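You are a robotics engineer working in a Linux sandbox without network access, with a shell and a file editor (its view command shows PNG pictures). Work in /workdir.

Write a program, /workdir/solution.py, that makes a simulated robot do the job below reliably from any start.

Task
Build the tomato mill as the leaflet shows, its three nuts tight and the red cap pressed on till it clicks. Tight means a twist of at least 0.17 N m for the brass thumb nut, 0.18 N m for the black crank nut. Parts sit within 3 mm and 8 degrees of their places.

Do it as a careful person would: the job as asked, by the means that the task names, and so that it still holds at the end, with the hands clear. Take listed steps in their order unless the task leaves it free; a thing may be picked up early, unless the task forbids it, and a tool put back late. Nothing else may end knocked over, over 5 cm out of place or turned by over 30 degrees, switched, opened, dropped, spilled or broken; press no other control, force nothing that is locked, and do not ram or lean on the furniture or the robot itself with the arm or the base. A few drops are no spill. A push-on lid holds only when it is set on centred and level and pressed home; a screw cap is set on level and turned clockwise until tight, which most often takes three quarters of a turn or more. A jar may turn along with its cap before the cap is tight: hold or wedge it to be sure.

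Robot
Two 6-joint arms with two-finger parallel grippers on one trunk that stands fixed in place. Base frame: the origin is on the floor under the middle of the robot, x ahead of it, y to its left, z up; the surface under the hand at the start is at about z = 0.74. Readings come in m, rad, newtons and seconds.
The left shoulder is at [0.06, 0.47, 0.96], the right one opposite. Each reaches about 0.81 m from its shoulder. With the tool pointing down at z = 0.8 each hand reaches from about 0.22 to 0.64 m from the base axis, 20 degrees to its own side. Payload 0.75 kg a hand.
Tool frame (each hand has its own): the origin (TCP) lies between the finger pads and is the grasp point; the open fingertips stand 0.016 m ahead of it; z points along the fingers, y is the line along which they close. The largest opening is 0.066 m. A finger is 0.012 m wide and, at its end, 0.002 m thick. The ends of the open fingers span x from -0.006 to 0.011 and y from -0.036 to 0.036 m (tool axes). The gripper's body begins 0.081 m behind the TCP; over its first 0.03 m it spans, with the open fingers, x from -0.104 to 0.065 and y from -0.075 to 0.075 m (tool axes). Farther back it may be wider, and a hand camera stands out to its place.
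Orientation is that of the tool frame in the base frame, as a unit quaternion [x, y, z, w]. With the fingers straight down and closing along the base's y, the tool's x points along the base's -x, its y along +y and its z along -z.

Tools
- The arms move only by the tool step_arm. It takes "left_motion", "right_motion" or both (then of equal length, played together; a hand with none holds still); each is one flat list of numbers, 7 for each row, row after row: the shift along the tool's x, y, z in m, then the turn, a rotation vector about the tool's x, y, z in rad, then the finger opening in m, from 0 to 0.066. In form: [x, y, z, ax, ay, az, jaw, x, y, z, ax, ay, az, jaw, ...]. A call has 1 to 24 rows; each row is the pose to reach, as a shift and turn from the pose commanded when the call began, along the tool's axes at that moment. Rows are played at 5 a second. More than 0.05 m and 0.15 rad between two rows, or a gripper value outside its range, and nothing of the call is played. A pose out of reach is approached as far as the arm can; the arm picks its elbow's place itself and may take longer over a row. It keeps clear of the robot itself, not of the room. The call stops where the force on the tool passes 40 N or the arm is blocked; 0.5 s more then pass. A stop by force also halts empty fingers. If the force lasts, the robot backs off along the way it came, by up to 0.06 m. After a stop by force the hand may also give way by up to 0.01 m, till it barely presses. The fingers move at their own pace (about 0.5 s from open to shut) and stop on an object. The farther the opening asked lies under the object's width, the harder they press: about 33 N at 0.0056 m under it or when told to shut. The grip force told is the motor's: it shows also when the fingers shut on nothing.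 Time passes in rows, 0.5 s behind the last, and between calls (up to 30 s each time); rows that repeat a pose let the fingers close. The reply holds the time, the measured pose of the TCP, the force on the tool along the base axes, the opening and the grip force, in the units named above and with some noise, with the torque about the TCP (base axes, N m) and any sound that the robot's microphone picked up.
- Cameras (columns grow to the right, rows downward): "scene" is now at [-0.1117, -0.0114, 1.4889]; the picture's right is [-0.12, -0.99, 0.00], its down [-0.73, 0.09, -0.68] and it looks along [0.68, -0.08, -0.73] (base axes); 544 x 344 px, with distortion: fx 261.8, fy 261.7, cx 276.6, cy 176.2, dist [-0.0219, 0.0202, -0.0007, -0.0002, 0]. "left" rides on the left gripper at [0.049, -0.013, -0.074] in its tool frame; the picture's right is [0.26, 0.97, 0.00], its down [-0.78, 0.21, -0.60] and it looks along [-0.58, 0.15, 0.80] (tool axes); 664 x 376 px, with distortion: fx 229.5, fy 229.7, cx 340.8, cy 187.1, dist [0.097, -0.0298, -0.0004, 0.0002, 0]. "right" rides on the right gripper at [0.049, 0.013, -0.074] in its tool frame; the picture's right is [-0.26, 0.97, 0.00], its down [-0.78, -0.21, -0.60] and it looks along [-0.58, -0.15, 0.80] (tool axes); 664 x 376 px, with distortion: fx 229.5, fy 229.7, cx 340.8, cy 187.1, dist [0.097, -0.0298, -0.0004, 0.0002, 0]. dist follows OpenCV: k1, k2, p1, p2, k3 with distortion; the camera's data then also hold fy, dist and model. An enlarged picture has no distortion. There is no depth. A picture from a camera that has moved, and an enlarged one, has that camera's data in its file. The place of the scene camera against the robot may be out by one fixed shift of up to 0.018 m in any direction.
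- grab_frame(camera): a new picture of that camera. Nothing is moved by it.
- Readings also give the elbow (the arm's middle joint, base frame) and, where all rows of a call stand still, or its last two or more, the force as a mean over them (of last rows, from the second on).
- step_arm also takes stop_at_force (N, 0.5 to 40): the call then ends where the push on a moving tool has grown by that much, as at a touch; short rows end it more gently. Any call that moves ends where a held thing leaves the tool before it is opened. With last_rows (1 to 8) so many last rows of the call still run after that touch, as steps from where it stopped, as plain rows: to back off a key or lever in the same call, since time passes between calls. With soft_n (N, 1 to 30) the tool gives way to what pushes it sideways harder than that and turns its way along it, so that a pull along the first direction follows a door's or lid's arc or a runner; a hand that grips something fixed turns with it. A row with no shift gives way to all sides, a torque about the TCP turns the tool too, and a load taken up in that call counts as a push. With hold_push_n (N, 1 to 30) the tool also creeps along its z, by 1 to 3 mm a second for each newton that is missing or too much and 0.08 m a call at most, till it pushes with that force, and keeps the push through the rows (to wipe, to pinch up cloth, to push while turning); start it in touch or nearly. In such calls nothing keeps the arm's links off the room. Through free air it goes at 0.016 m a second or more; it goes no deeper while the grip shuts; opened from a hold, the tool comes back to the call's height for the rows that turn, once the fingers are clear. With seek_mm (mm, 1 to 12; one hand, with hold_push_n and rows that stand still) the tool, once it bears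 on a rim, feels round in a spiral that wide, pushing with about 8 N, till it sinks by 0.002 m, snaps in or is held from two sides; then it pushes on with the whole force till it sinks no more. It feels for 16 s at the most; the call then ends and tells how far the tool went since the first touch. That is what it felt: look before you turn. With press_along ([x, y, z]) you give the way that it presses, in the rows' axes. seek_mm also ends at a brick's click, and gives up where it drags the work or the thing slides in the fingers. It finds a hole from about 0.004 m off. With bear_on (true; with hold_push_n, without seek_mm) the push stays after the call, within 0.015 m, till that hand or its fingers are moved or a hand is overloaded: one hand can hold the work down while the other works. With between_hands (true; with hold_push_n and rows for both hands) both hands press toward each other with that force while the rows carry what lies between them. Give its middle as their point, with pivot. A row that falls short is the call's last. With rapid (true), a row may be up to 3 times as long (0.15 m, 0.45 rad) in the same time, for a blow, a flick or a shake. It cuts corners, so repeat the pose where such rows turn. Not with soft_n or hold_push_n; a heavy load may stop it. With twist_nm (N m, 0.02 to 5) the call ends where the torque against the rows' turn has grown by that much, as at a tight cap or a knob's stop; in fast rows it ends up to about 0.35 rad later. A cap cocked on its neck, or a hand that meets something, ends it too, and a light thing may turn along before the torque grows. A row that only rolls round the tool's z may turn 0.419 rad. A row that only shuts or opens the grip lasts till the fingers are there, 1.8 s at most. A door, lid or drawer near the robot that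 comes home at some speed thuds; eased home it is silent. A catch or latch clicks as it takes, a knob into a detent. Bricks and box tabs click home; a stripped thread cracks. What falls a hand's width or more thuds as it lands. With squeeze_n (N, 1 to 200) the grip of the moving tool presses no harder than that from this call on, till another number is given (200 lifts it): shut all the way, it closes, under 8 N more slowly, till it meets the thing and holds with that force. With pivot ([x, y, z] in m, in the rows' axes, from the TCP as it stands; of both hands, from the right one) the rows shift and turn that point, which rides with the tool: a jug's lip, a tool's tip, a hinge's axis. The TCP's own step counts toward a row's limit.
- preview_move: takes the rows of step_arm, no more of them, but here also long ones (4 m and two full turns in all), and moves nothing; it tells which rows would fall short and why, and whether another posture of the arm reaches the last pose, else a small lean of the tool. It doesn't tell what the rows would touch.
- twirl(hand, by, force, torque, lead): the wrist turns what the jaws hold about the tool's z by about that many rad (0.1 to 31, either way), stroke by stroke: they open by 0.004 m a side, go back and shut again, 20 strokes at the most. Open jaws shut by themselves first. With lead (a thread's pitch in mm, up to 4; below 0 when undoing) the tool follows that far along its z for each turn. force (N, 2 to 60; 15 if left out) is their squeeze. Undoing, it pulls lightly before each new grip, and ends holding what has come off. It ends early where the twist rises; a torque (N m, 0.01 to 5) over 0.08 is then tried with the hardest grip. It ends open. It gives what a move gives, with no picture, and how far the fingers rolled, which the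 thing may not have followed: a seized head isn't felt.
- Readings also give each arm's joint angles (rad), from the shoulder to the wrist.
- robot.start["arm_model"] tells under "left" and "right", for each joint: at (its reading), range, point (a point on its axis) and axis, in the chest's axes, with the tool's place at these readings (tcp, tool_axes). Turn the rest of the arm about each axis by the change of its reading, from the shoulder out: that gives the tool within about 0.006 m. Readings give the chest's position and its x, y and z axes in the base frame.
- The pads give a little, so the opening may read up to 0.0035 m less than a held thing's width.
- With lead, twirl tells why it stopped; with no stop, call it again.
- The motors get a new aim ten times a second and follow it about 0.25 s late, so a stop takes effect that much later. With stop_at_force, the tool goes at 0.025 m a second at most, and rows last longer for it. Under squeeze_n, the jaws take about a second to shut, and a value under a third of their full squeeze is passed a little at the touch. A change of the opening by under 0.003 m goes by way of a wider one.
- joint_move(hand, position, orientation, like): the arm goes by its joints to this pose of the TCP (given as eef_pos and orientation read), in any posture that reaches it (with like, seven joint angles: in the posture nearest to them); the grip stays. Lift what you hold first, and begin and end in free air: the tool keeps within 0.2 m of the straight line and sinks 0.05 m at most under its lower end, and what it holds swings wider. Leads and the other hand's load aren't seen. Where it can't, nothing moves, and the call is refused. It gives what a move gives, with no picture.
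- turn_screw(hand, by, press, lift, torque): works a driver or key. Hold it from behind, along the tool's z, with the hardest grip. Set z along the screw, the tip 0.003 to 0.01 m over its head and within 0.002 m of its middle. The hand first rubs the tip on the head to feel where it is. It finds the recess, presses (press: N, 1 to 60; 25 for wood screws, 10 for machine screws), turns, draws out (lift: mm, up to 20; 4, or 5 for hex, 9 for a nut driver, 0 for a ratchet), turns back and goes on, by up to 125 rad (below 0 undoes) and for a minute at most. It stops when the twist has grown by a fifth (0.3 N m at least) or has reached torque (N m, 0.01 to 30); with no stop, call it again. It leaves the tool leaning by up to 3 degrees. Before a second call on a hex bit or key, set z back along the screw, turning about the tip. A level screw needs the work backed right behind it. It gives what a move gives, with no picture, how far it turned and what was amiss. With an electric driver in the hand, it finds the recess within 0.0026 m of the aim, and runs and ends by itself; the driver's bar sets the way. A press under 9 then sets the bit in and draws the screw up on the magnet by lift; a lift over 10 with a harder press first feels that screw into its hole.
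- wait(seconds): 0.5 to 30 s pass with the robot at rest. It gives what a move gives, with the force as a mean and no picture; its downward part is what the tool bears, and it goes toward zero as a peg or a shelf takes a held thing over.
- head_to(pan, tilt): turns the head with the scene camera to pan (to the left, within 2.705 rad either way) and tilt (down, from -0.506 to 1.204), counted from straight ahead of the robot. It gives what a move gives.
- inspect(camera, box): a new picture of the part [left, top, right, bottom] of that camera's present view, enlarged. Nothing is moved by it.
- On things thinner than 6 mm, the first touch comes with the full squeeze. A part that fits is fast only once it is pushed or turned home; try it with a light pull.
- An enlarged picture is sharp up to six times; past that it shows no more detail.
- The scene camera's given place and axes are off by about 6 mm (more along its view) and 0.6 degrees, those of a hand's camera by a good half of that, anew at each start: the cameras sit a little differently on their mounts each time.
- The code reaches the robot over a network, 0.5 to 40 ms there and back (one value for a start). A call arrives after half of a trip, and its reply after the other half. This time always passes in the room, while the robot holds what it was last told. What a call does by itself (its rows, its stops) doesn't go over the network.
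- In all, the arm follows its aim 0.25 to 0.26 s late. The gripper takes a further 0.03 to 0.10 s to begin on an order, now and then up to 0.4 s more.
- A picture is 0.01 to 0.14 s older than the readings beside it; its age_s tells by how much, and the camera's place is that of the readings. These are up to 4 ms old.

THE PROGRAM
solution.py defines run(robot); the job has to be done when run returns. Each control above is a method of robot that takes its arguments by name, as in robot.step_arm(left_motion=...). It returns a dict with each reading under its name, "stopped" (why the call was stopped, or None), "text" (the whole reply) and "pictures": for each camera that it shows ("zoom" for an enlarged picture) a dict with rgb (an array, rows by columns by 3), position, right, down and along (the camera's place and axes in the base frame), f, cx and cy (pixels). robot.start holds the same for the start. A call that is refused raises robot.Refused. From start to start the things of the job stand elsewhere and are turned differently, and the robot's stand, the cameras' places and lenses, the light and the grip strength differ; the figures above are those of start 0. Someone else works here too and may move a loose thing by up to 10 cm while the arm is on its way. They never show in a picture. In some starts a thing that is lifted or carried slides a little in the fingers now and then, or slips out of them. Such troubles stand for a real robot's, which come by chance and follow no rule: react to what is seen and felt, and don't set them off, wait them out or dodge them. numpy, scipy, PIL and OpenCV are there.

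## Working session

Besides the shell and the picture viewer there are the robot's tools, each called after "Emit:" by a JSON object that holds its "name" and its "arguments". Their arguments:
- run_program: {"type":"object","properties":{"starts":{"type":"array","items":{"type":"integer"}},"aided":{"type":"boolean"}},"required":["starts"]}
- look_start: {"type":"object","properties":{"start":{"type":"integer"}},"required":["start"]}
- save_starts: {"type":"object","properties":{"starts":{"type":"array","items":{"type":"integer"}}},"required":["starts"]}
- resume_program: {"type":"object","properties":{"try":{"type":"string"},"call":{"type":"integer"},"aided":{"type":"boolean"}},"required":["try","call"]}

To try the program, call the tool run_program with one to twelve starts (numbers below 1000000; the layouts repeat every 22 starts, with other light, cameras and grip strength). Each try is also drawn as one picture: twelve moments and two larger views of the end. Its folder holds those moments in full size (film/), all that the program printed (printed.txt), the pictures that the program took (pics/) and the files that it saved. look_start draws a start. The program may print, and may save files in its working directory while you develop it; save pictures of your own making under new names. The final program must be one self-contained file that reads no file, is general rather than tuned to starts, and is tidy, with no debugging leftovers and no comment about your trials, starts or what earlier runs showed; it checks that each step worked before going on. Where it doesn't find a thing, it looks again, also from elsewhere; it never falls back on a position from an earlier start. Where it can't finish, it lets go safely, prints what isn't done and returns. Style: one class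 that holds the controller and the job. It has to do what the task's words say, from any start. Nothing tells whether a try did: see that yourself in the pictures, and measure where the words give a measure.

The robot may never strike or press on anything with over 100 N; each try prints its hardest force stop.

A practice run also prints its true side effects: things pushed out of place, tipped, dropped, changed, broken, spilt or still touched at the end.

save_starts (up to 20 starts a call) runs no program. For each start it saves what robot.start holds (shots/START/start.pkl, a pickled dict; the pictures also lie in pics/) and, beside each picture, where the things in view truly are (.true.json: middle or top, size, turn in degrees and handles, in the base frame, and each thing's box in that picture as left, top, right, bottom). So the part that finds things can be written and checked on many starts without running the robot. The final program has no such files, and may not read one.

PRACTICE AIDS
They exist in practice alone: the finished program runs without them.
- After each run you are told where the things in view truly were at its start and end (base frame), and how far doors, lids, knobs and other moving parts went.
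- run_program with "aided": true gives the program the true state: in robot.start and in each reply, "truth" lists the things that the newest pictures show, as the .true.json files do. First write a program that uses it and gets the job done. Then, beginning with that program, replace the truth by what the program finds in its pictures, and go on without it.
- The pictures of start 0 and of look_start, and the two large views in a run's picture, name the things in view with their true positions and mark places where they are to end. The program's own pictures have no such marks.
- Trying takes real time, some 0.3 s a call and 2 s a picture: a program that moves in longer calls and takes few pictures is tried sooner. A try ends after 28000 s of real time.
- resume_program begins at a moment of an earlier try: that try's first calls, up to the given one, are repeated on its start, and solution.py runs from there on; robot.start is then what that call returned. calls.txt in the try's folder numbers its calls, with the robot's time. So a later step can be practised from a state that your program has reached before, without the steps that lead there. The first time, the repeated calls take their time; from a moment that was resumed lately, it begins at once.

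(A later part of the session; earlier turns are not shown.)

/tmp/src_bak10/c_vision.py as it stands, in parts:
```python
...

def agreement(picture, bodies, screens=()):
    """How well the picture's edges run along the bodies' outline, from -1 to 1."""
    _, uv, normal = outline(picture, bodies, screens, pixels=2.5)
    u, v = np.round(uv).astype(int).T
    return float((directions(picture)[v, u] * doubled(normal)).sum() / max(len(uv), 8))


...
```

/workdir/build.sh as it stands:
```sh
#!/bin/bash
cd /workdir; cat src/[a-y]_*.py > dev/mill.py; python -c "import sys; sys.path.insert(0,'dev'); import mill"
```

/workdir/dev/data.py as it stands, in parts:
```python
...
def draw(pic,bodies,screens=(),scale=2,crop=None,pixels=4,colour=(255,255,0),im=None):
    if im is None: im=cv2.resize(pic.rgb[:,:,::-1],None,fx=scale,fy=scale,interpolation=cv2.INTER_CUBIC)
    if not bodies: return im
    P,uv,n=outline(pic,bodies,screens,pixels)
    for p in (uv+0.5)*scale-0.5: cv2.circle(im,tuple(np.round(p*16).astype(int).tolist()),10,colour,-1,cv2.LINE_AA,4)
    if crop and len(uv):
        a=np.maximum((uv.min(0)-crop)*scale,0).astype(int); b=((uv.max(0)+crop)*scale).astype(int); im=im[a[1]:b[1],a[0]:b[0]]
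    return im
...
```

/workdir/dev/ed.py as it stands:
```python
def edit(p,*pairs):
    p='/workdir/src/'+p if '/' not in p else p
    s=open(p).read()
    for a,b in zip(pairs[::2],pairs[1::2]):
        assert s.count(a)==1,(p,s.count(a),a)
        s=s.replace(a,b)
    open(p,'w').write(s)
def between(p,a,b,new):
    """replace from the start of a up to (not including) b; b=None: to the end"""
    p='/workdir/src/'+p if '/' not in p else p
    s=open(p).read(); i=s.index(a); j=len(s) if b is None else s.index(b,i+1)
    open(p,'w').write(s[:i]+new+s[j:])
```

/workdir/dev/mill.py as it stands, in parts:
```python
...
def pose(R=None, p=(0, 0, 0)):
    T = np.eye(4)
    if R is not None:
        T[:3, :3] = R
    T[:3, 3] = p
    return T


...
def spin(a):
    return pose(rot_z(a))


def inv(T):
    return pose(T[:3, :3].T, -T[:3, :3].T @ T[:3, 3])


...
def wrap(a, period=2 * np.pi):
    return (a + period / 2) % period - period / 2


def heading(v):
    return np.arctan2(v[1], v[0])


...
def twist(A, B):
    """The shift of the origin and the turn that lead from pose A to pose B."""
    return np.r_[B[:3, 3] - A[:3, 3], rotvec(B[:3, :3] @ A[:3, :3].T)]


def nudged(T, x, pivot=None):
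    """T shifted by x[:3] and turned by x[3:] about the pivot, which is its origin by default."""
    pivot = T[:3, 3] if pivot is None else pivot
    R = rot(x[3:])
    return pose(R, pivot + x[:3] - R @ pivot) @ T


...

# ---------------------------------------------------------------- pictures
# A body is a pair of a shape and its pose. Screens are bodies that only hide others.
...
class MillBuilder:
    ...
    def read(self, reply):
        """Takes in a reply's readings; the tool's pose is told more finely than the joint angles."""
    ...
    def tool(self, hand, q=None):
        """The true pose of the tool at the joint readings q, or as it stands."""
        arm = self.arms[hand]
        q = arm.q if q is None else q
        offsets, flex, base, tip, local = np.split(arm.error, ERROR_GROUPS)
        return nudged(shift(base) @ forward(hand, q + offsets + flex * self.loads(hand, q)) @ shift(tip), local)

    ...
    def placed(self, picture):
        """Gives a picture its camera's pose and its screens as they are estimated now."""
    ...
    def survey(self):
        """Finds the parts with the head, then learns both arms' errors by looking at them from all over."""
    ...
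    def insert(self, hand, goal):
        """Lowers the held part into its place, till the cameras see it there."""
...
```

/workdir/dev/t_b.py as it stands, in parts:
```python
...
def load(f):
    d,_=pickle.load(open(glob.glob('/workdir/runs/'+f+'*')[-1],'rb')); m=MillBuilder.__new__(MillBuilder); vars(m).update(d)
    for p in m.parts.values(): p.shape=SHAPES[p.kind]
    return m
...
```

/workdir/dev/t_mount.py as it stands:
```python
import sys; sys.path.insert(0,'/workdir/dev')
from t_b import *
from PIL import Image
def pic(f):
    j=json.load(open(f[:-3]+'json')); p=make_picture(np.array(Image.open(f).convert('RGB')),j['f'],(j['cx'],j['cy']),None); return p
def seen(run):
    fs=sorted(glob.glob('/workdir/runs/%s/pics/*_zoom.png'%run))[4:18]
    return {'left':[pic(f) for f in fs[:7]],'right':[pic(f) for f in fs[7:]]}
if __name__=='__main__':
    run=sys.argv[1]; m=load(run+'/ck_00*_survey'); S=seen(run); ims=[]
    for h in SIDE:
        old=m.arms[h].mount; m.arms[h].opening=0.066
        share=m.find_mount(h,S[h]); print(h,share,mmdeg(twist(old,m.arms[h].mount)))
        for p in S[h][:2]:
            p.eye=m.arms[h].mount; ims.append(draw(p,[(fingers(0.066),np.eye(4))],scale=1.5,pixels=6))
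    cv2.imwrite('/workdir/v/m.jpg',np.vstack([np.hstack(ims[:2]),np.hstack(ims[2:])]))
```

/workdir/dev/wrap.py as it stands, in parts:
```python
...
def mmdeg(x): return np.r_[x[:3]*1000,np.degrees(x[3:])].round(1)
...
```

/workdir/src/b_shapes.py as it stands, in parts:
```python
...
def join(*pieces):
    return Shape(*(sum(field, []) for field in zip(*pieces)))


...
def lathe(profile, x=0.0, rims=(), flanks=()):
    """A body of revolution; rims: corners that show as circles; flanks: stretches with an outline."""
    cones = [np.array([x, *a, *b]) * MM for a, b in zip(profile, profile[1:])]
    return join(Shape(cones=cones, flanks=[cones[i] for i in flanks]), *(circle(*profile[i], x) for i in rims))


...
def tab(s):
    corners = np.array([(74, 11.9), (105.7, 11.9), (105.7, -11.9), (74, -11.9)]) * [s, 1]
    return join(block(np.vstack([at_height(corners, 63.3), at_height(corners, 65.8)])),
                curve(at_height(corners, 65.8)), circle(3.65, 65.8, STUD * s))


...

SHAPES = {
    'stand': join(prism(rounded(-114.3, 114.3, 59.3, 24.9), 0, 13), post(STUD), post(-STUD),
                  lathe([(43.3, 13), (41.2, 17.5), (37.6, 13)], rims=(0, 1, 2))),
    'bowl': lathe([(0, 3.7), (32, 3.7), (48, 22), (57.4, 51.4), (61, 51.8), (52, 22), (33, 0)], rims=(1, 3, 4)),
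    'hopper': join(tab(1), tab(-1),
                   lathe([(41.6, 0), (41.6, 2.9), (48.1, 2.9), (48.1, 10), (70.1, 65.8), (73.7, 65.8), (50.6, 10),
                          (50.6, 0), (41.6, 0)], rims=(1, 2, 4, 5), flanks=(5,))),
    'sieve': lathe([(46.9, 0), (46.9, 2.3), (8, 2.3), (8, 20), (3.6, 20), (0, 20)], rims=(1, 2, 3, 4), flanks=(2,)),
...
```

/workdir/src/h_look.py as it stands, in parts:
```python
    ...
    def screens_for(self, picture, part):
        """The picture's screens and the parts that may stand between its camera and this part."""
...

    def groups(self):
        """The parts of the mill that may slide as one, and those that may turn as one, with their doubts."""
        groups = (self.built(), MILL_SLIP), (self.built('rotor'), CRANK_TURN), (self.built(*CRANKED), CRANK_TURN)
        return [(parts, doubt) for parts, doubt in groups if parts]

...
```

View /workdir/v/m.jpg

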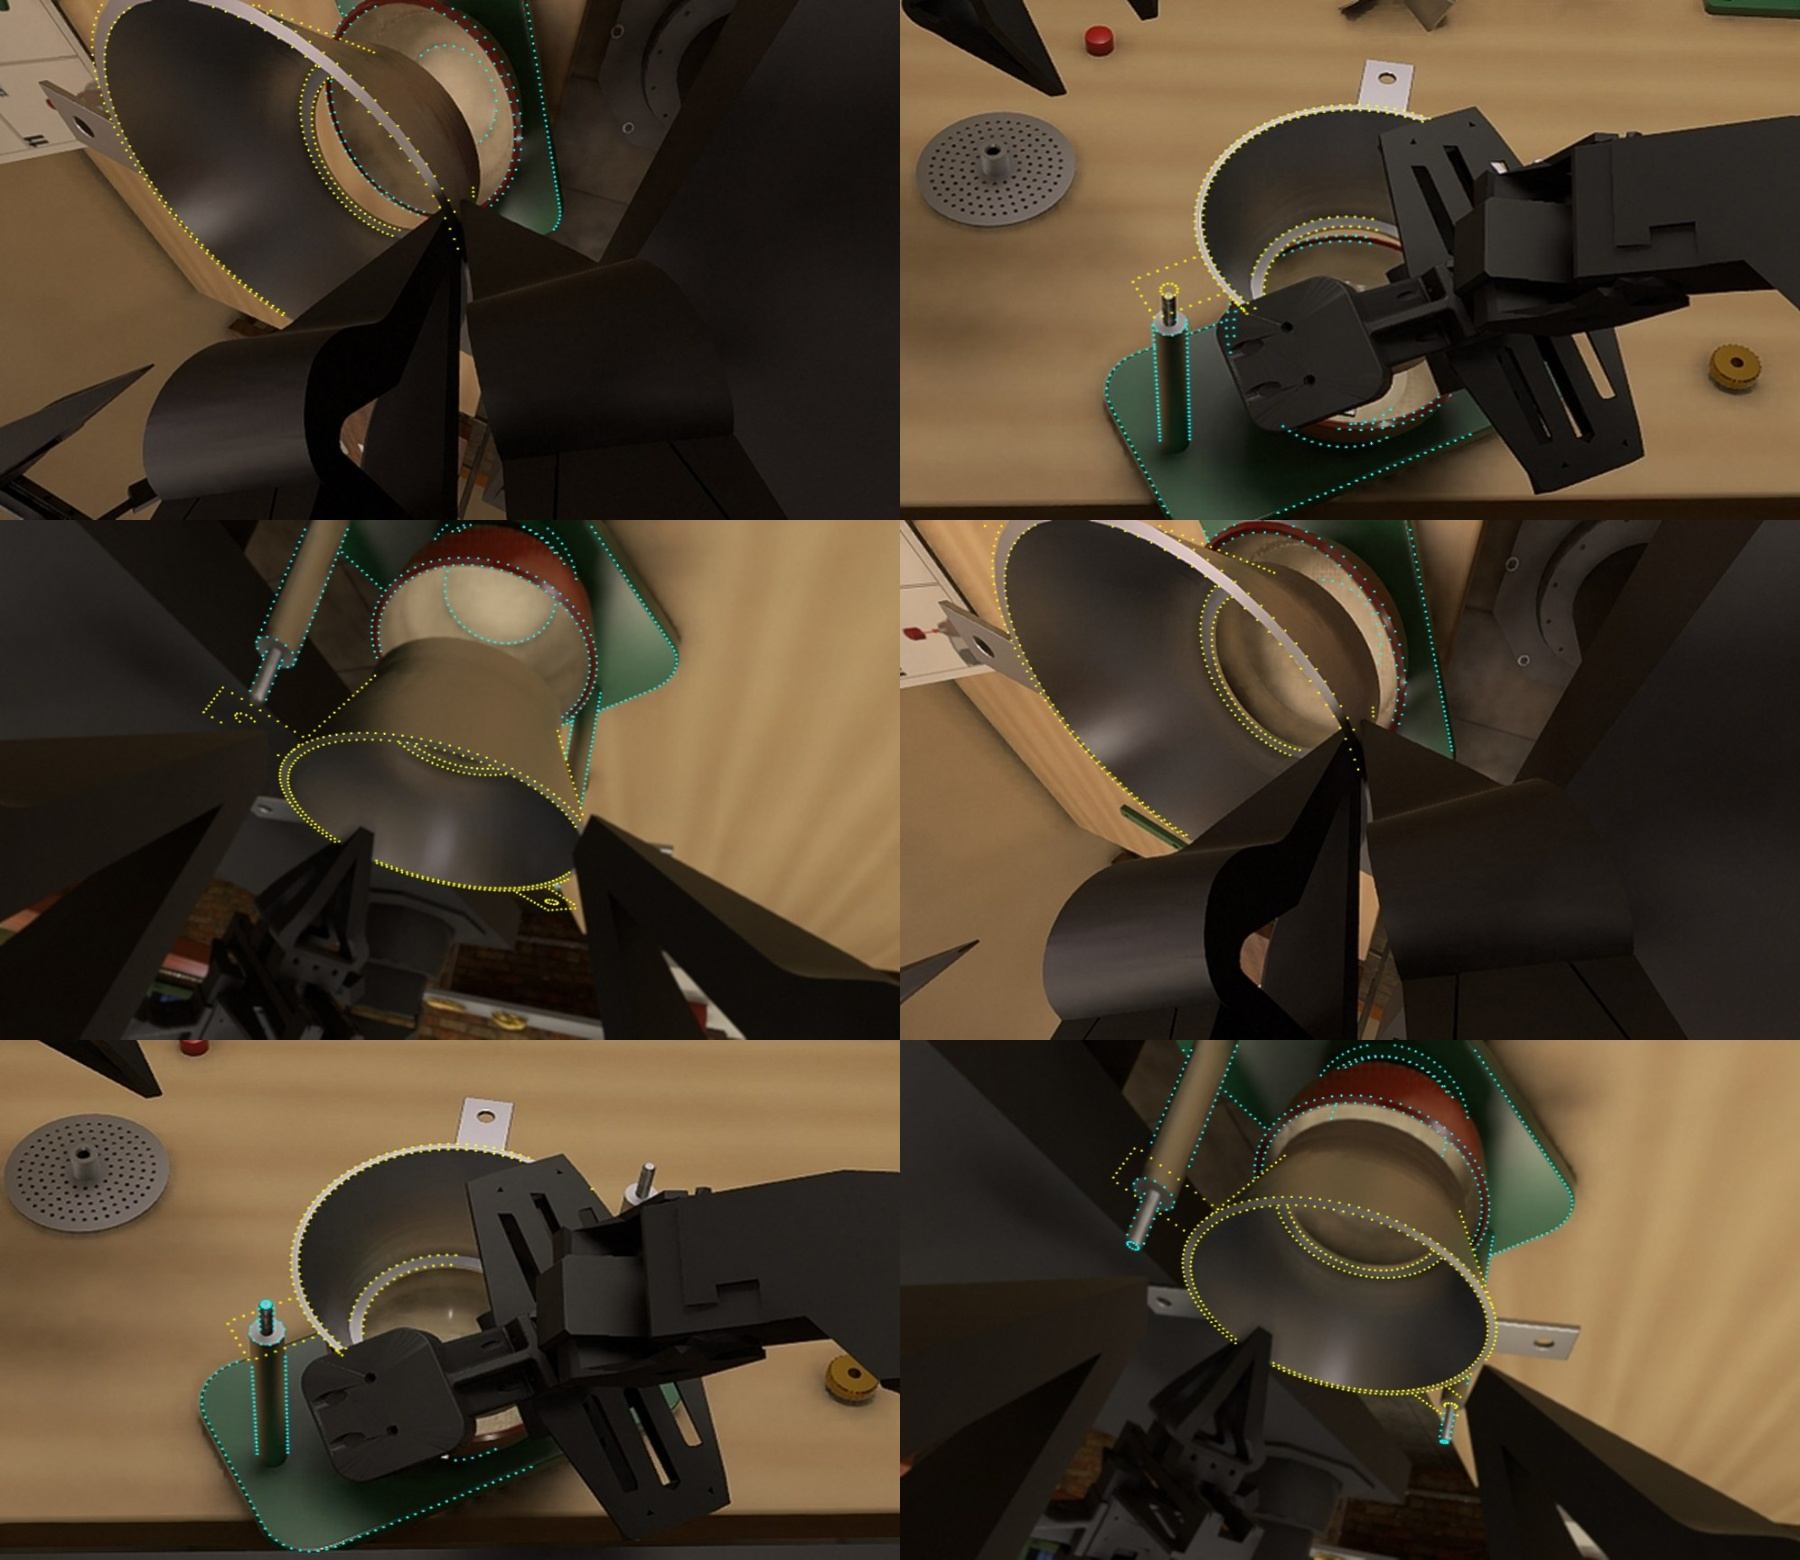

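```bash
cd /workdir; cat src/e_tables.py | sed -n 1,111p; cd dev; python - <<'E'
from t_mount import *
m=load('036_start37/ck_00*_survey'); h=m.parts['hopper']; print(h.pose[:3,3],np.degrees(heading(h.pose[:3,0])))
ims=[]
for n in (8,9,10):
    f='/workdir/runs/036_start37/pics/%03d_zoom.png'%n; j=json.load(open(f[:-3]+'json')); p=pic(f)
    p.eye=nudged(pose(Rotation.from_matrix(np.c_[j['right'],j['down'],j['along']]).as_matrix(),j['position']),m.head.error)
    ims.append(draw(p,[(h.shape,h.pose)],scale=1.3,pixels=5))
cv2.imwrite('/workdir/v/m.jpg',np.hstack(ims))
E
```

```text
# ---------------------------------------------------------------- what is known beforehand

PARTS = {'stand': 'stand', 'bowl': 'bowl', 'hopper': 'hopper', 'sieve': 'sieve', 'rotor': 'rotor',
         'bridge': 'bridge', 'first brass nut': 'brass', 'second brass nut': 'brass', 'crank': 'crank',
         'black nut': 'black', 'grip': 'grip', 'cap': 'cap'}

# turn: the angle after which a part looks the same again, 0 for a round one; weight in N.
Kind = namedtuple('Kind', 'radius half_width height middle turn weight colour')
KINDS = {
    'stand': Kind(0.122, 0.068, 0.158, 0.0, np.pi, 0.0, 'green'),
    'bowl': Kind(0.061, 0.061, 0.052, 0.0, 0.0, 2.0, 'red'),
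    'hopper': Kind(0.107, 0.074, 0.066, 0.0, np.pi, 2.0, 'grey'),
    'sieve': Kind(0.047, 0.047, 0.020, 0.0, 0.0, 0.7, 'grey'),
    'rotor': Kind(0.045, 0.045, 0.092, 0.0, np.pi / 2, 0.8, 'grey'),
    'bridge': Kind(0.107, 0.014, 0.010, 0.0, np.pi, 1.0, 'green'),
    'crank': Kind(0.041, 0.011, 0.055, 0.028, 2 * np.pi, 0.5, 'green'),
    'grip': Kind(0.013, 0.013, 0.036, 0.0, 0.0, 0.1, 'brown'),
    'brass': Kind(0.013, 0.013, 0.013, 0.0, 0.0, 0.2, 'yellow'),
    'black': Kind(0.014, 0.014, 0.014, 0.0, 0.0, 0.1, 'black'),
    'cap': Kind(0.009, 0.009, 0.014, 0.0, 0.0, 0.05, 'red'),
}

# How the small parts can topple, and where they are then taken: a point and the width there, in mm.
SIDEWAYS, UPSIDE_DOWN = rot_y(np.pi / 2), rot_y(np.pi)
FALLS = {'brass': [SIDEWAYS, UPSIDE_DOWN], 'black': [SIDEWAYS, UPSIDE_DOWN], 'cap': [SIDEWAYS, UPSIDE_DOWN],
         'grip': [SIDEWAYS], 'crank': [rot_y(1.72) @ rot_z(s * np.pi / 2) for s in (1, -1)],
         'rotor': [rot_y(1.92) @ rot_z(np.pi / 4 - 0.37)]}
WAISTS = {'brass': ((0, 0, 8.8), 24.9), 'black': ((0, 0, 8.8), 27.5), 'cap': ((0, 0, 8.6), 17.3),
          'grip': ((0, 0, 21), 25), 'crank': ((PIN, 0, 32), 8.9), 'rotor': ((0, 0, 60), 10.8)}

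# Ranges of redness, blueness and brightness, as logarithms against the table's wood.
COLOURS = {
    'green': ((-9, -0.25), (-9, 9), (-9, 9)),
    'red': ((0.36, 9), (-0.05, 9), (-9, 9)),
    'yellow': ((-0.1, 0.4), (-9, -0.38), (-9, 9)),
    'grey': ((-0.25, -0.02), (0.09, 9), (-0.9, 0.15)),
    'brown': ((0.1, 0.6), (-0.4, 0.2), (-9, -0.85)),
    'black': ((-0.25, 0.08), (0.05, 9), (-9, -0.65)),
    'white': ((-0.25, -0.04), (0.12, 9), (-0.35, 9)),
}
TABLE_AREA = np.array([[0.19, -0.72], [0.76, 0.68]])

# An arm's errors: joint offsets, joint flex per N m, shifts of its base and its tip, and a local rest.
ERROR_GROUPS = (6, 12, 15, 18)
ARM_DOUBT = np.diag(np.r_[np.radians([1, 1, 1, 2.5, 2.5, 2.5]), np.radians([0, 0.15, 0.3, 0.6, 0.6, 0]), [2 * MM] * 6,
                          [1.0 * MM] * 3, np.radians([0.18] * 3)] ** 2)
POSTURE_SCALE = np.array([1.0, 1.0, 1.0, 0.7, 0.7, 0.4])
HEAD_DOUBT = spread(10, 10, 10, 0.7, 0.7, 0.7)

# How far beyond a joint's reading its aim must lie: per N m of load, at rest, and against the friction.
DRIVE = np.array([[-13, 0, 4.5], [-2.7, 0, 3.3], [-3, 0, 3.4], [-14.5, 0, 0.6], [-11, 0, 0.6], [-20, -6, 0]]) * 1e-3
DRIVE_DOUBT = np.array([[0, 1, 1.5], [0.6, 2, 0.7], [0.6, 2, 0.7], [2, 1.5, 0], [2, 1.5, 0], [0, 2, 0]]) * 1e-3
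DRIVE_DRIFT, DRIVE_NOISE = np.diag([0, 0.9e-3, 0.05e-3]) ** 2, 2e-3
SHOULDER, WRIST, FLICK = np.eye(6)[1], np.arange(6) > 2, 0.026 * np.eye(6)[5]
FINE = np.array([0.3 * MM, 0.3 * MM, 0.6 * MM, 0.007, 0.007, 0.006])

# Where the right hand looks over the table from (the left one mirrors it): place, tilt, roll, lean.
SURVEY = [((0.28, -0.40, 1.03), 0.35, -0.4, 0.3), ((0.50, -0.36, 1.06), 0.1, -1.9, 0.0),
          ((0.56, -0.21, 1.08), 0.5, -2.6, 0.0), ((0.40, -0.20, 1.04), -0.1, -0.6, -0.4),
          ((0.32, -0.08, 1.04), 0.05, 0.9, 0.0), ((0.46, -0.04, 1.07), 0.5, 2.3, 0.2),
          ((0.34, -0.24, 1.06), 0.1, 0.3, 0.3)]
PARKED = np.array([-0.05, -0.55, 2.1, 0.0, 1.55, 0.0])


SHAPE_DOUBT = spread(0.2, 0.2, 0.3, 0.2, 0.2, 0.2)
HELD_DOUBTS = [spread(0.7, 0.4, 0.5, 0.4, 0.6, 0.4), spread(2, 0.6, 2, 3, 5, 2), spread(6, 1, 6, 8, 15, 5)]
TABLE_SLIP, MILL_SLIP, CRANK_TURN = spread(12, 12, 0, 0, 0, 8), spread(4, 4, 0, 0, 0, 2.5), spread(0, 0, 0, 0, 0, 9)
SEAT_DOUBT, LOOSE_DOUBT = spread(0.7, 0.7, 0.7, 0.5, 0.5, 1), spread(2, 2, 4, 3, 3, 5)
THREAD_DOUBTS = [spread(0.2, 0.2, 0.4, 0.2, 0.2, 0), spread(2, 2, 2, 1, 1, 0)]
CRANKED = ('crank', 'black', 'grip', 'cap')
PADS = np.array([0, 0, 9 * MM])
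LEAST_SHARE, LEAST_SCORE = 0.5, 0.35
TOUCH, BEARING, LEAD, WAIST_LEAD = 4.0, 8.0, 0.011, 0.095
PITCH, TIGHT, CRANK_PLAY = 1.0 * MM, 0.26, 0.16
ROLLS, NUT_OPENING, NUT_GRASP = np.linspace(-2.7, 2.7, 19), 0.038, 0.0205
RAISED = np.array([0, -0.08, 1.46, 0, 1.6, 0])

# Where each part goes, in mm: the part that it is placed by and its place on that one; the heights above that
# place at which it is clear of the mill, first meets something and counts as in; how far to the side it may then
# seem to be; the points that have to mate.
Seat = namedtuple('Seat', 'support place clear entry floor aside points', defaults=(6, [(0, 0, 0)]))
HOLES = np.array([(STUD, 0, 0), (-STUD, 0, 0)])
SEATS = {
    'bowl': Seat('stand', (0, 0, 14), 50, 4, 2.5, 1.5),
    'hopper': Seat('stand', (0, 0, 72.3), 60, 22.4, 3, points=HOLES + (0, 0, 63.3)),
    'sieve': Seat('hopper', (0, 0, 2.9), 85, 9, 2.5),
    'rotor': Seat('sieve', (0, 0, 4.1), 85, 16, 2.5, 15),
    'bridge': Seat('stand', (0, 0, 138.5), 55, 19.5, 3, points=HOLES),
    'first brass nut': Seat('stand', (STUD, 0, 147.7), 35, 10.3, 8.3),
    'second brass nut': Seat('stand', (-STUD, 0, 147.7), 35, 10.3, 8.3),
    'crank': Seat('rotor', (0, 0, 71.9), 45, 20.1, 2.5),
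    'black nut': Seat('rotor', (0, 0, 80.7), 35, 11.3, 9.3),
    'grip': Seat('crank', (PIN, 0, 8.8), 65, 46.1, 2.5),
    'cap': Seat('crank', (PIN, 0, 45.6), 30, 9.3, 3),
}


def built_place(name):
    """Where a part belongs in the stand's frame, with the crank along its x."""
    return np.array(SEATS[name].place) * MM + built_place(SEATS[name].support) if name in SEATS else np.zeros(3)


def workability(sites):
    """The reach that is to spare, for one or many poses of the stand.

    Each nut needs one arm straight above it, and the other arm has to get at the crank."""
    ranges = np.array([[norm((sites @ [x * MM, 0, 0, 1])[..., :2] - shoulder(hand)[:2]) for hand in SIDE]
                       for x in (0, STUD, -STUD)])
    return np.minimum(0.552 - ranges.min(axis=1).max(axis=0), 0.70 - ranges[0].max(axis=0))


[ 0.42 -0.47  0.74] 124.93821331847626
```

View /workdir/v/m.jpg

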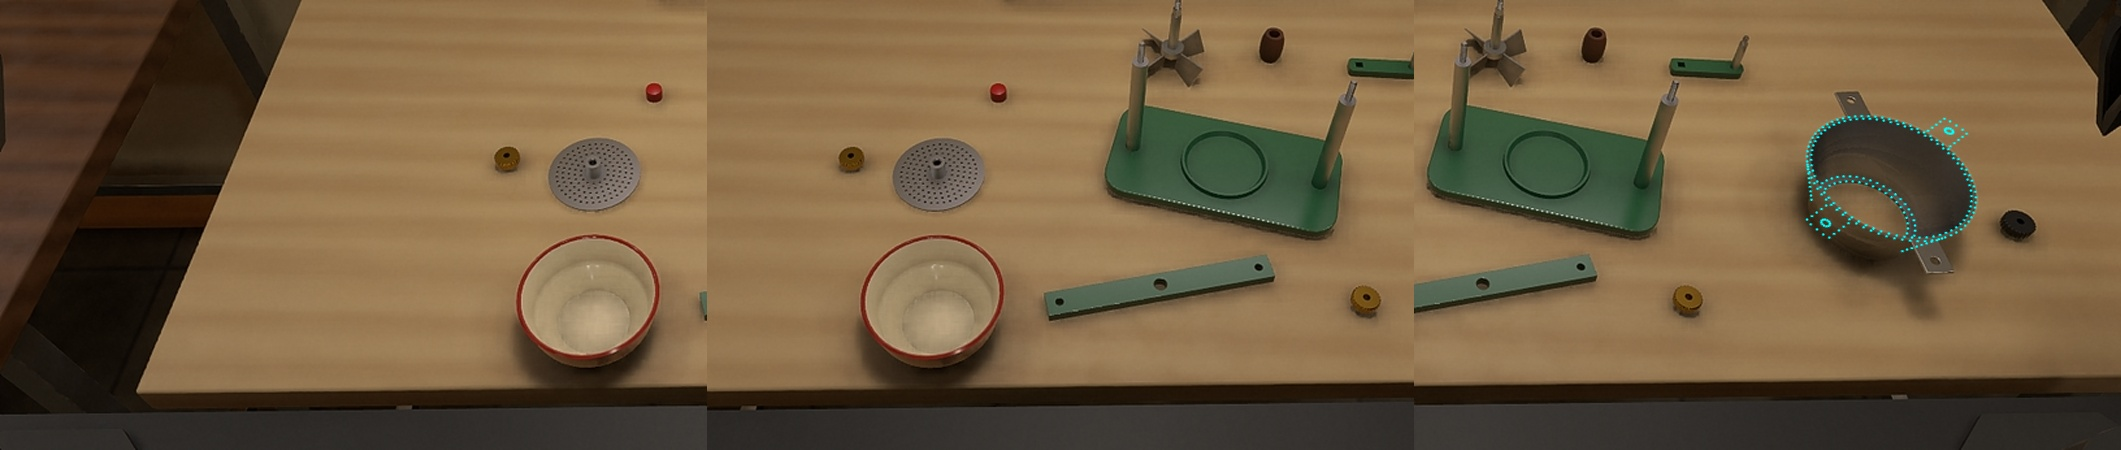

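```bash
cd /workdir; sed -n 1,58p src/b_shapes.py; grep -n "def spins" -A5 src/a_geometry.py; cat dev/full.py; python - <<'E'
import pickle
tr=pickle.load(open('runs/036_start37/trace.pkl','rb')); print([t[0] for t in tr[:40]]); print(tr[0][3].keys())
E
ls runs/036_start37 | head -30; head -c 600 runs/036_start37/pics/000_left.json
```

```text
# ---------------------------------------------------------------- shapes (built in mm, kept in m)

STUD, PIN = 93.7, 58.1
Shape = namedtuple('Shape', 'curves flanks cones blocks balls', defaults=([], [], [], [], []))


def join(*pieces):
    return Shape(*(sum(field, []) for field in zip(*pieces)))


def curve(points, closed=False):
    P = np.array(points, float) * MM
    if closed:
        P = np.vstack([P, P[:1]])
    return Shape(curves=[(P, np.r_[0, np.cumsum(norm(np.diff(P, axis=0)))])])


def circle(r, z, x=0.0):
    a = np.linspace(0, 2 * np.pi, 96, endpoint=False)
    return curve(np.c_[x + r * np.cos(a), r * np.sin(a), np.full(96, z)], True)


def lathe(profile, x=0.0, rims=(), flanks=()):
    """A body of revolution; rims: corners that show as circles; flanks: stretches with an outline."""
    cones = [np.array([x, *a, *b]) * MM for a, b in zip(profile, profile[1:])]
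    return join(Shape(cones=cones, flanks=[cones[i] for i in flanks]), *(circle(*profile[i], x) for i in rims))


def block(corners):
    planes = ConvexHull(np.array(corners, float) * MM).equations
    return Shape(blocks=[np.unique(planes.round(7), axis=0)])


def at_height(outline, z):
    return np.c_[outline, np.full(len(outline), z)]


def prism(outline, z0, z1, foot=False, uprights=False):
    low, top = at_height(outline, z0), at_height(outline, z1)
    return join(block(np.vstack([low, top])), curve(top, True), *[curve(low, True)] * foot,
                *[curve(ends) for ends in zip(low, top)] * uprights)


def oblong(x0, x1, half):
    return np.array([(x1, half), (x0, half), (x0, -half), (x1, -half)], float)


def rounded(x0, x1, half, r):
    return np.array([corner + r * np.array([np.cos(a), np.sin(a)])
                     for i, corner in enumerate(oblong(x0 + r, x1 - r, half - r))
                     for a in np.linspace(0, np.pi / 2, 7) + i * np.pi / 2])


def post(x):
    return lathe([(7.4, 13), (7.4, 135.2), (3, 135.2), (3, 157), (2, 158), (0, 158)], x, (1, 4), (0, 2))


def tab(s):
import sys; sys.path.insert(0,'/workdir/dev')
from wrap import *
def run(robot):
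    m=begin(robot)
    try: m.build()
    except Exception as e: m.log(traceback.format_exc()); print(repr(e))
    try: m.leave()
    except Exception as e: m.log(traceback.format_exc()); print(repr(e))
    print('undone',m.undone)
    m.finish()
[1, 2, 3, 4, 5, 10, 11, 13, 14, 16, 17, 19, 20, 22, 23, 25, 26, 28, 29, 31, 32, 33, 34, 35, 36, 37, 38, 39, 40, 42, 43, 45, 46, 48, 49, 51, 52, 54, 55, 57]
dict_keys(['stopped', 'clock', 'left_eef_pos', 'left_orientation', 'left_contact_force', 'left_ft_torque', 'left_opening', 'left_grip_force', 'left_joint angles', 'left_elbow', 'right_eef_pos', 'right_orientation', 'right_contact_force', 'right_ft_torque', 'right_opening', 'right_grip_force', 'right_joint angles', 'right_elbow', "left joints allow a turn about the tool's z of", 'chest position', 'chest axes', 'head pan, tilt'])
calls.txt
ck_0068_survey.pkl
ck_0202_lay_out.pkl
ck_0217_fetch_bowl.pkl
ck_0321_mount_bowl.pkl
ck_0335_fetch_hopper.pkl
ck_0408_fetch_hopper.pkl
ck_0470_fetch_hopper.pkl
ck_0537_fetch_hopper.pkl
ck_0602_fetch_hopper.pkl
film
film.png
log.txt
ov
pics
printed.txt
solution.py
trace.pkl
{"position": [0.3037, 0.0164, 1.0324], "right": [-0.2537, 0.9671, 0.0224], "down": [0.7836, 0.1919, 0.5908], "along": [0.5671, 0.1675, -0.8065], "f": 229.5, "cx": 340.8, "cy": 187.1, "fy": 229.7, "dist": [0.097, -0.0298, -0.0004, 0.0002, 0], "model": "radial", "age_s": 0.123}
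```

```bash
cd /workdir; cat > dev/replay.py <<'E'
"""Replays the survey of a saved run offline."""
from t_mount import *
class Replay:
    class Refused(Exception): pass
    def __init__(s,run):
        s.dir='/workdir/runs/'+run; s.tr=pickle.load(open(s.dir+'/trace.pkl','rb')); s.i=0
        s.pics=sorted(glob.glob(s.dir+'/pics/*_zoom.png')); s.j=0
        s.start=dict(s.tr[0][3]); s.start['pictures']={c:s.shot(s.dir+'/pics/000_%s.png'%c) for c in ('scene','left','right')}
    def shot(s,f):
        j=json.load(open(f[:-3]+'json')); j['rgb']=np.array(Image.open(f).convert('RGB')); return j
    def inspect(s,**k):
        s.j+=1; return {'pictures':{'zoom':s.shot(s.pics[s.j-1])}}
    def nxt(s,**k):
        s.i+=1; return s.tr[s.i-1][3]
    step_arm=joint_move=head_to=nxt
class Rep(MillBuilder):
    def follow(s,hand,corners):
        tr=s.robot.tr
        while 'hand' not in tr[s.robot.i][1]: s.robot.i+=1
        s.read(s.robot.nxt())
    def loosen(s,hand):
        for _ in range(6): s.read(s.robot.nxt())
    def snap(s,*a):
        p=super().snap(*a); s.shots=getattr(s,'shots',[])+[p]; return p
def replay(run):
    m=Rep(Replay(run)); m.survey(); return m
if __name__=='__main__':
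    t=time.time(); m=replay(sys.argv[1]); o=load(sys.argv[1]+'/ck_00*_survey'); print(time.time()-t)
    for n,p in m.parts.items(): print(n,None if p.pose is None else mmdeg(twist(o.parts[n].pose,p.pose)))
E
python - <<'E'
import sys; sys.path.insert(0,'dev')
from ed import *
edit('src/b_shapes.py','''SHAPES = {
''','''TABS = join(tab(1), tab(-1))
FUNNEL = lathe([(41.6, 0), (41.6, 2.9), (48.1, 2.9), (48.1, 10), (70.1, 65.8), (73.7, 65.8), (50.6, 10), (50.6, 0),
                (41.6, 0)], rims=(1, 2, 4, 5), flanks=(5,))
SHAPES = {
''','''join(tab(1), tab(-1),
                   lathe([(41.6, 0), (41.6, 2.9), (48.1, 2.9), (48.1, 10), (70.1, 65.8), (73.7, 65.8), (50.6, 10),
                          (50.6, 0), (41.6, 0)], rims=(1, 2, 4, 5), flanks=(5,))),''','join(TABS, FUNNEL),')
E
./build.sh; cd dev; python replay.py 036_start37
```

```text
19.55538773536682
stand [ 0.  0.  0.  0. -0.  0.]
bowl [-0.  0. -0.  0.  0. -0.]
hopper [ 0.  0. -0. -0. -0.  0.]
sieve [-0.  0.  0.  0. -0. -0.]
rotor [-0.  0.  0.  0. -0.  0.]
bridge [-0.  0.  0.  0. -0.  0.]
first brass nut [-0.  0.  0.  0.  0.  0.]
second brass nut [0. 0. 0. 0. 0. 0.]
crank [ 0.  0.  0. -0. -0.  0.]
black nut [ 0.  0.  0. -0.  0.  0.]
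grip [ 0.  0. -0.  0. -0. -0.]
cap [ 0.  0. -0.  0. -0.  0.]
```

```bash
cd /workdir; cat >> dev/replay.py <<'E'
def shots(run):
    """The survey's pictures, placed by the saved estimate."""
    class Light(Rep):
        def find_leaflet(s): s.snap('scene')
        def sorted_out(s,p): return p
        def discover(s,*a): pass
        def find_mount(s,*a): pass
        def lock_on(s,*a): return False
    l=Light(Replay(run)); l.survey(); m=load(run+'/ck_00*_survey')
    return m,[m.placed(p) for p in l.shots]
E
python - <<'E'
import sys; sys.path.insert(0,'dev')
from ed import *
edit('src/h_look.py','''    def groups(self):''','''    def face_tabs(self, pictures):
        """Looks all round the hopper, whose funnel fits at any turn, for its tabs; tells if they were elsewhere."""
        hopper, turns = self.parts['hopper'], np.arange(-52, 53) * 0.03
        views = [(picture, self.screens_for(self.placed(picture), hopper) + [(FUNNEL, hopper.pose)])
                 for picture in pictures]
        scores = np.sum([[agreement(picture, [(TABS, hopper.pose @ spin(a))], screens, 60) for a in turns]
                         for picture, screens in views], axis=0)
        self.scores=scores
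        if scores.max() < 2 * scores[np.abs(turns) < 0.1].max() + 0.1:
            return False
        hopper.pose = hopper.pose @ spin(turns[scores.argmax()])
        if hopper.hand:
            hopper.in_hand = inv(self.tool(hopper.hand)) @ hopper.pose
        return True

    def groups(self):''')
edit('src/c_vision.py','def agreement(picture, bodies, screens=()):','def agreement(picture, bodies, screens=(), fewest=8):','max(len(uv), 8))','max(len(uv), fewest))')
E
./build.sh; cd dev; cat > t_tabs.py <<'E'
from replay import *
from multiprocessing import Pool
def one(f):
    run=f.split('/')[3]; m,S=shots(run); s=run; turns=np.arange(-52,53)*0.03; T=m.parts['hopper'].pose
    for name,P in (('tiles',S[1:4]),('hands',S[4:18])):
        t=time.process_time(); r=m.face_tabs(P); sc=m.scores; m.parts['hopper'].pose=T; b=turns[sc.argmax()]
        s+=' | %s %s best %.2f at %.2f, here %.2f other %.2f %.1fs'%(name,r,sc.max(),b,sc[np.abs(turns)<0.1].max(),sc[np.abs(wrap(turns-b,np.pi))>0.4].max(),time.process_time()-t)
    return s
if __name__=='__main__':
    for s in Pool(2).imap(one,sorted(glob.glob('/workdir/runs/03[16]_start*/ck_00*_survey.pkl'))): print(s)
E
time OMP_NUM_THREADS=1 python t_tabs.py
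```

```text
031_start17 | tiles False best 0.45 at 0.00, here 0.45 other 0.01 0.3s | hands False best 1.91 at 0.00, here 1.91 other 0.32 1.3s
031_start19 | tiles False best 0.52 at 0.00, here 0.52 other 0.04 0.3s | hands False best 2.33 at 0.00, here 2.33 other 0.19 1.6s
031_start24 | tiles False best 0.60 at 0.00, here 0.60 other 0.04 0.3s | hands False best 2.94 at 0.00, here 2.94 other 0.03 1.6s
031_start25 | tiles False best 0.94 at 0.00, here 0.94 other 0.04 0.3s | hands False best 3.98 at 0.00, here 3.98 other -0.04 1.7s
031_start26 | tiles False best 0.95 at 0.00, here 0.95 other 0.11 0.3s | hands False best 4.32 at 0.00, here 4.32 other -0.09 1.8s
031_start29 | tiles False best 0.56 at 0.00, here 0.56 other 0.08 0.2s | hands False best 1.44 at 0.00, here 1.44 other 0.12 1.3s
031_start30 | tiles False best 1.29 at 0.00, here 1.29 other 0.11 0.4s | hands False best 4.90 at 0.00, here 4.90 other -0.14 2.4s
031_start31 | tiles False best 0.97 at 0.00, here 0.97 other 0.10 0.3s | hands False best 4.11 at 0.00, here 4.11 other -0.32 1.8s
031_start32 | tiles False best 0.62 at 0.00, here 0.62 other 0.06 0.3s | hands False best 2.62 at 0.00, here 2.62 other 0.08 1.6s
031_start33 | tiles False best 0.58 at 0.00, here 0.58 other 0.03 0.3s | hands False best 2.06 at 0.00, here 2.06 other 0.04 1.6s
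031_start35 | tiles False best 1.31 at 0.00, here 1.31 other 0.01 0.3s | hands False best 5.29 at 0.00, here 5.29 other -0.22 1.7s
031_start36 | tiles True best 1.05 at 0.18, here 0.15 other 0.01 0.3s | hands True best 3.38 at 0.15, here 0.56 other -0.27 1.7s
036_start20 | tiles True best 0.62 at -1.32, here 0.00 other 0.01 0.2s | hands True best 1.10 at -1.32, here 0.34 other 0.34 1.3s
036_start21 | tiles False best 1.32 at 0.00, here 1.32 other 0.12 0.4s | hands False best 5.28 at 0.00, here 5.28 other -0.30 1.9s
036_start37 | tiles True best 0.55 at 1.02, here -0.03 other 0.02 0.2s | hands True best 1.46 at 1.02, here -0.17 other 0.06 1.3s
036_start40 | tiles False best 0.99 at 0.00, here 0.99 other 0.01 0.3s | hands False best 4.59 at 0.00, here 4.59 other -0.20 1.9s
036_start44 | tiles False best 0.84 at 0.00, here 0.84 other 0.02 0.3s | hands False best 2.97 at 0.00, here 2.97 other -0.03 1.6s
036_start45 | tiles False best 0.59 at 0.09, here 0.59 other 0.01 0.3s | hands False best 2.00 at 0.09, here 2.00 other 0.07 1.6s
036_start49 | tiles False best 1.29 at 0.00, here 1.29 other 0.04 0.4s | hands False best 5.12 at 0.00, here 5.12 other -0.26 2.1s
036_start50 | tiles False best 0.69 at 0.00, here 0.69 other 0.00 0.2s | hands False best 1.07 at 0.00, here 1.07 other 0.15 1.5s
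036_start54 | tiles False best 0.64 at 0.00, here 0.64 other 0.07 0.3s | hands False best 2.64 at 0.00, here 2.64 other 0.14 1.6s
036_start56 | tiles False best 0.59 at 0.00, here 0.59 other 0.01 0.2s | hands False best 1.86 at 0.00, here 1.86 other 0.41 1.3s
036_start57 | tiles False best 1.32 at 0.00, here 1.32 other 0.01 0.4s | hands False best 5.37 at 0.00, here 5.37 other -0.22 1.8s
036_start60 | tiles False best 1.00 at 0.00, here 1.00 other 0.05 0.4s | hands False best 4.21 at 0.00, here 4.21 other -0.13 1.9s
real	0m33.488s
user	1m0.494s
sys	0m1.031s
```

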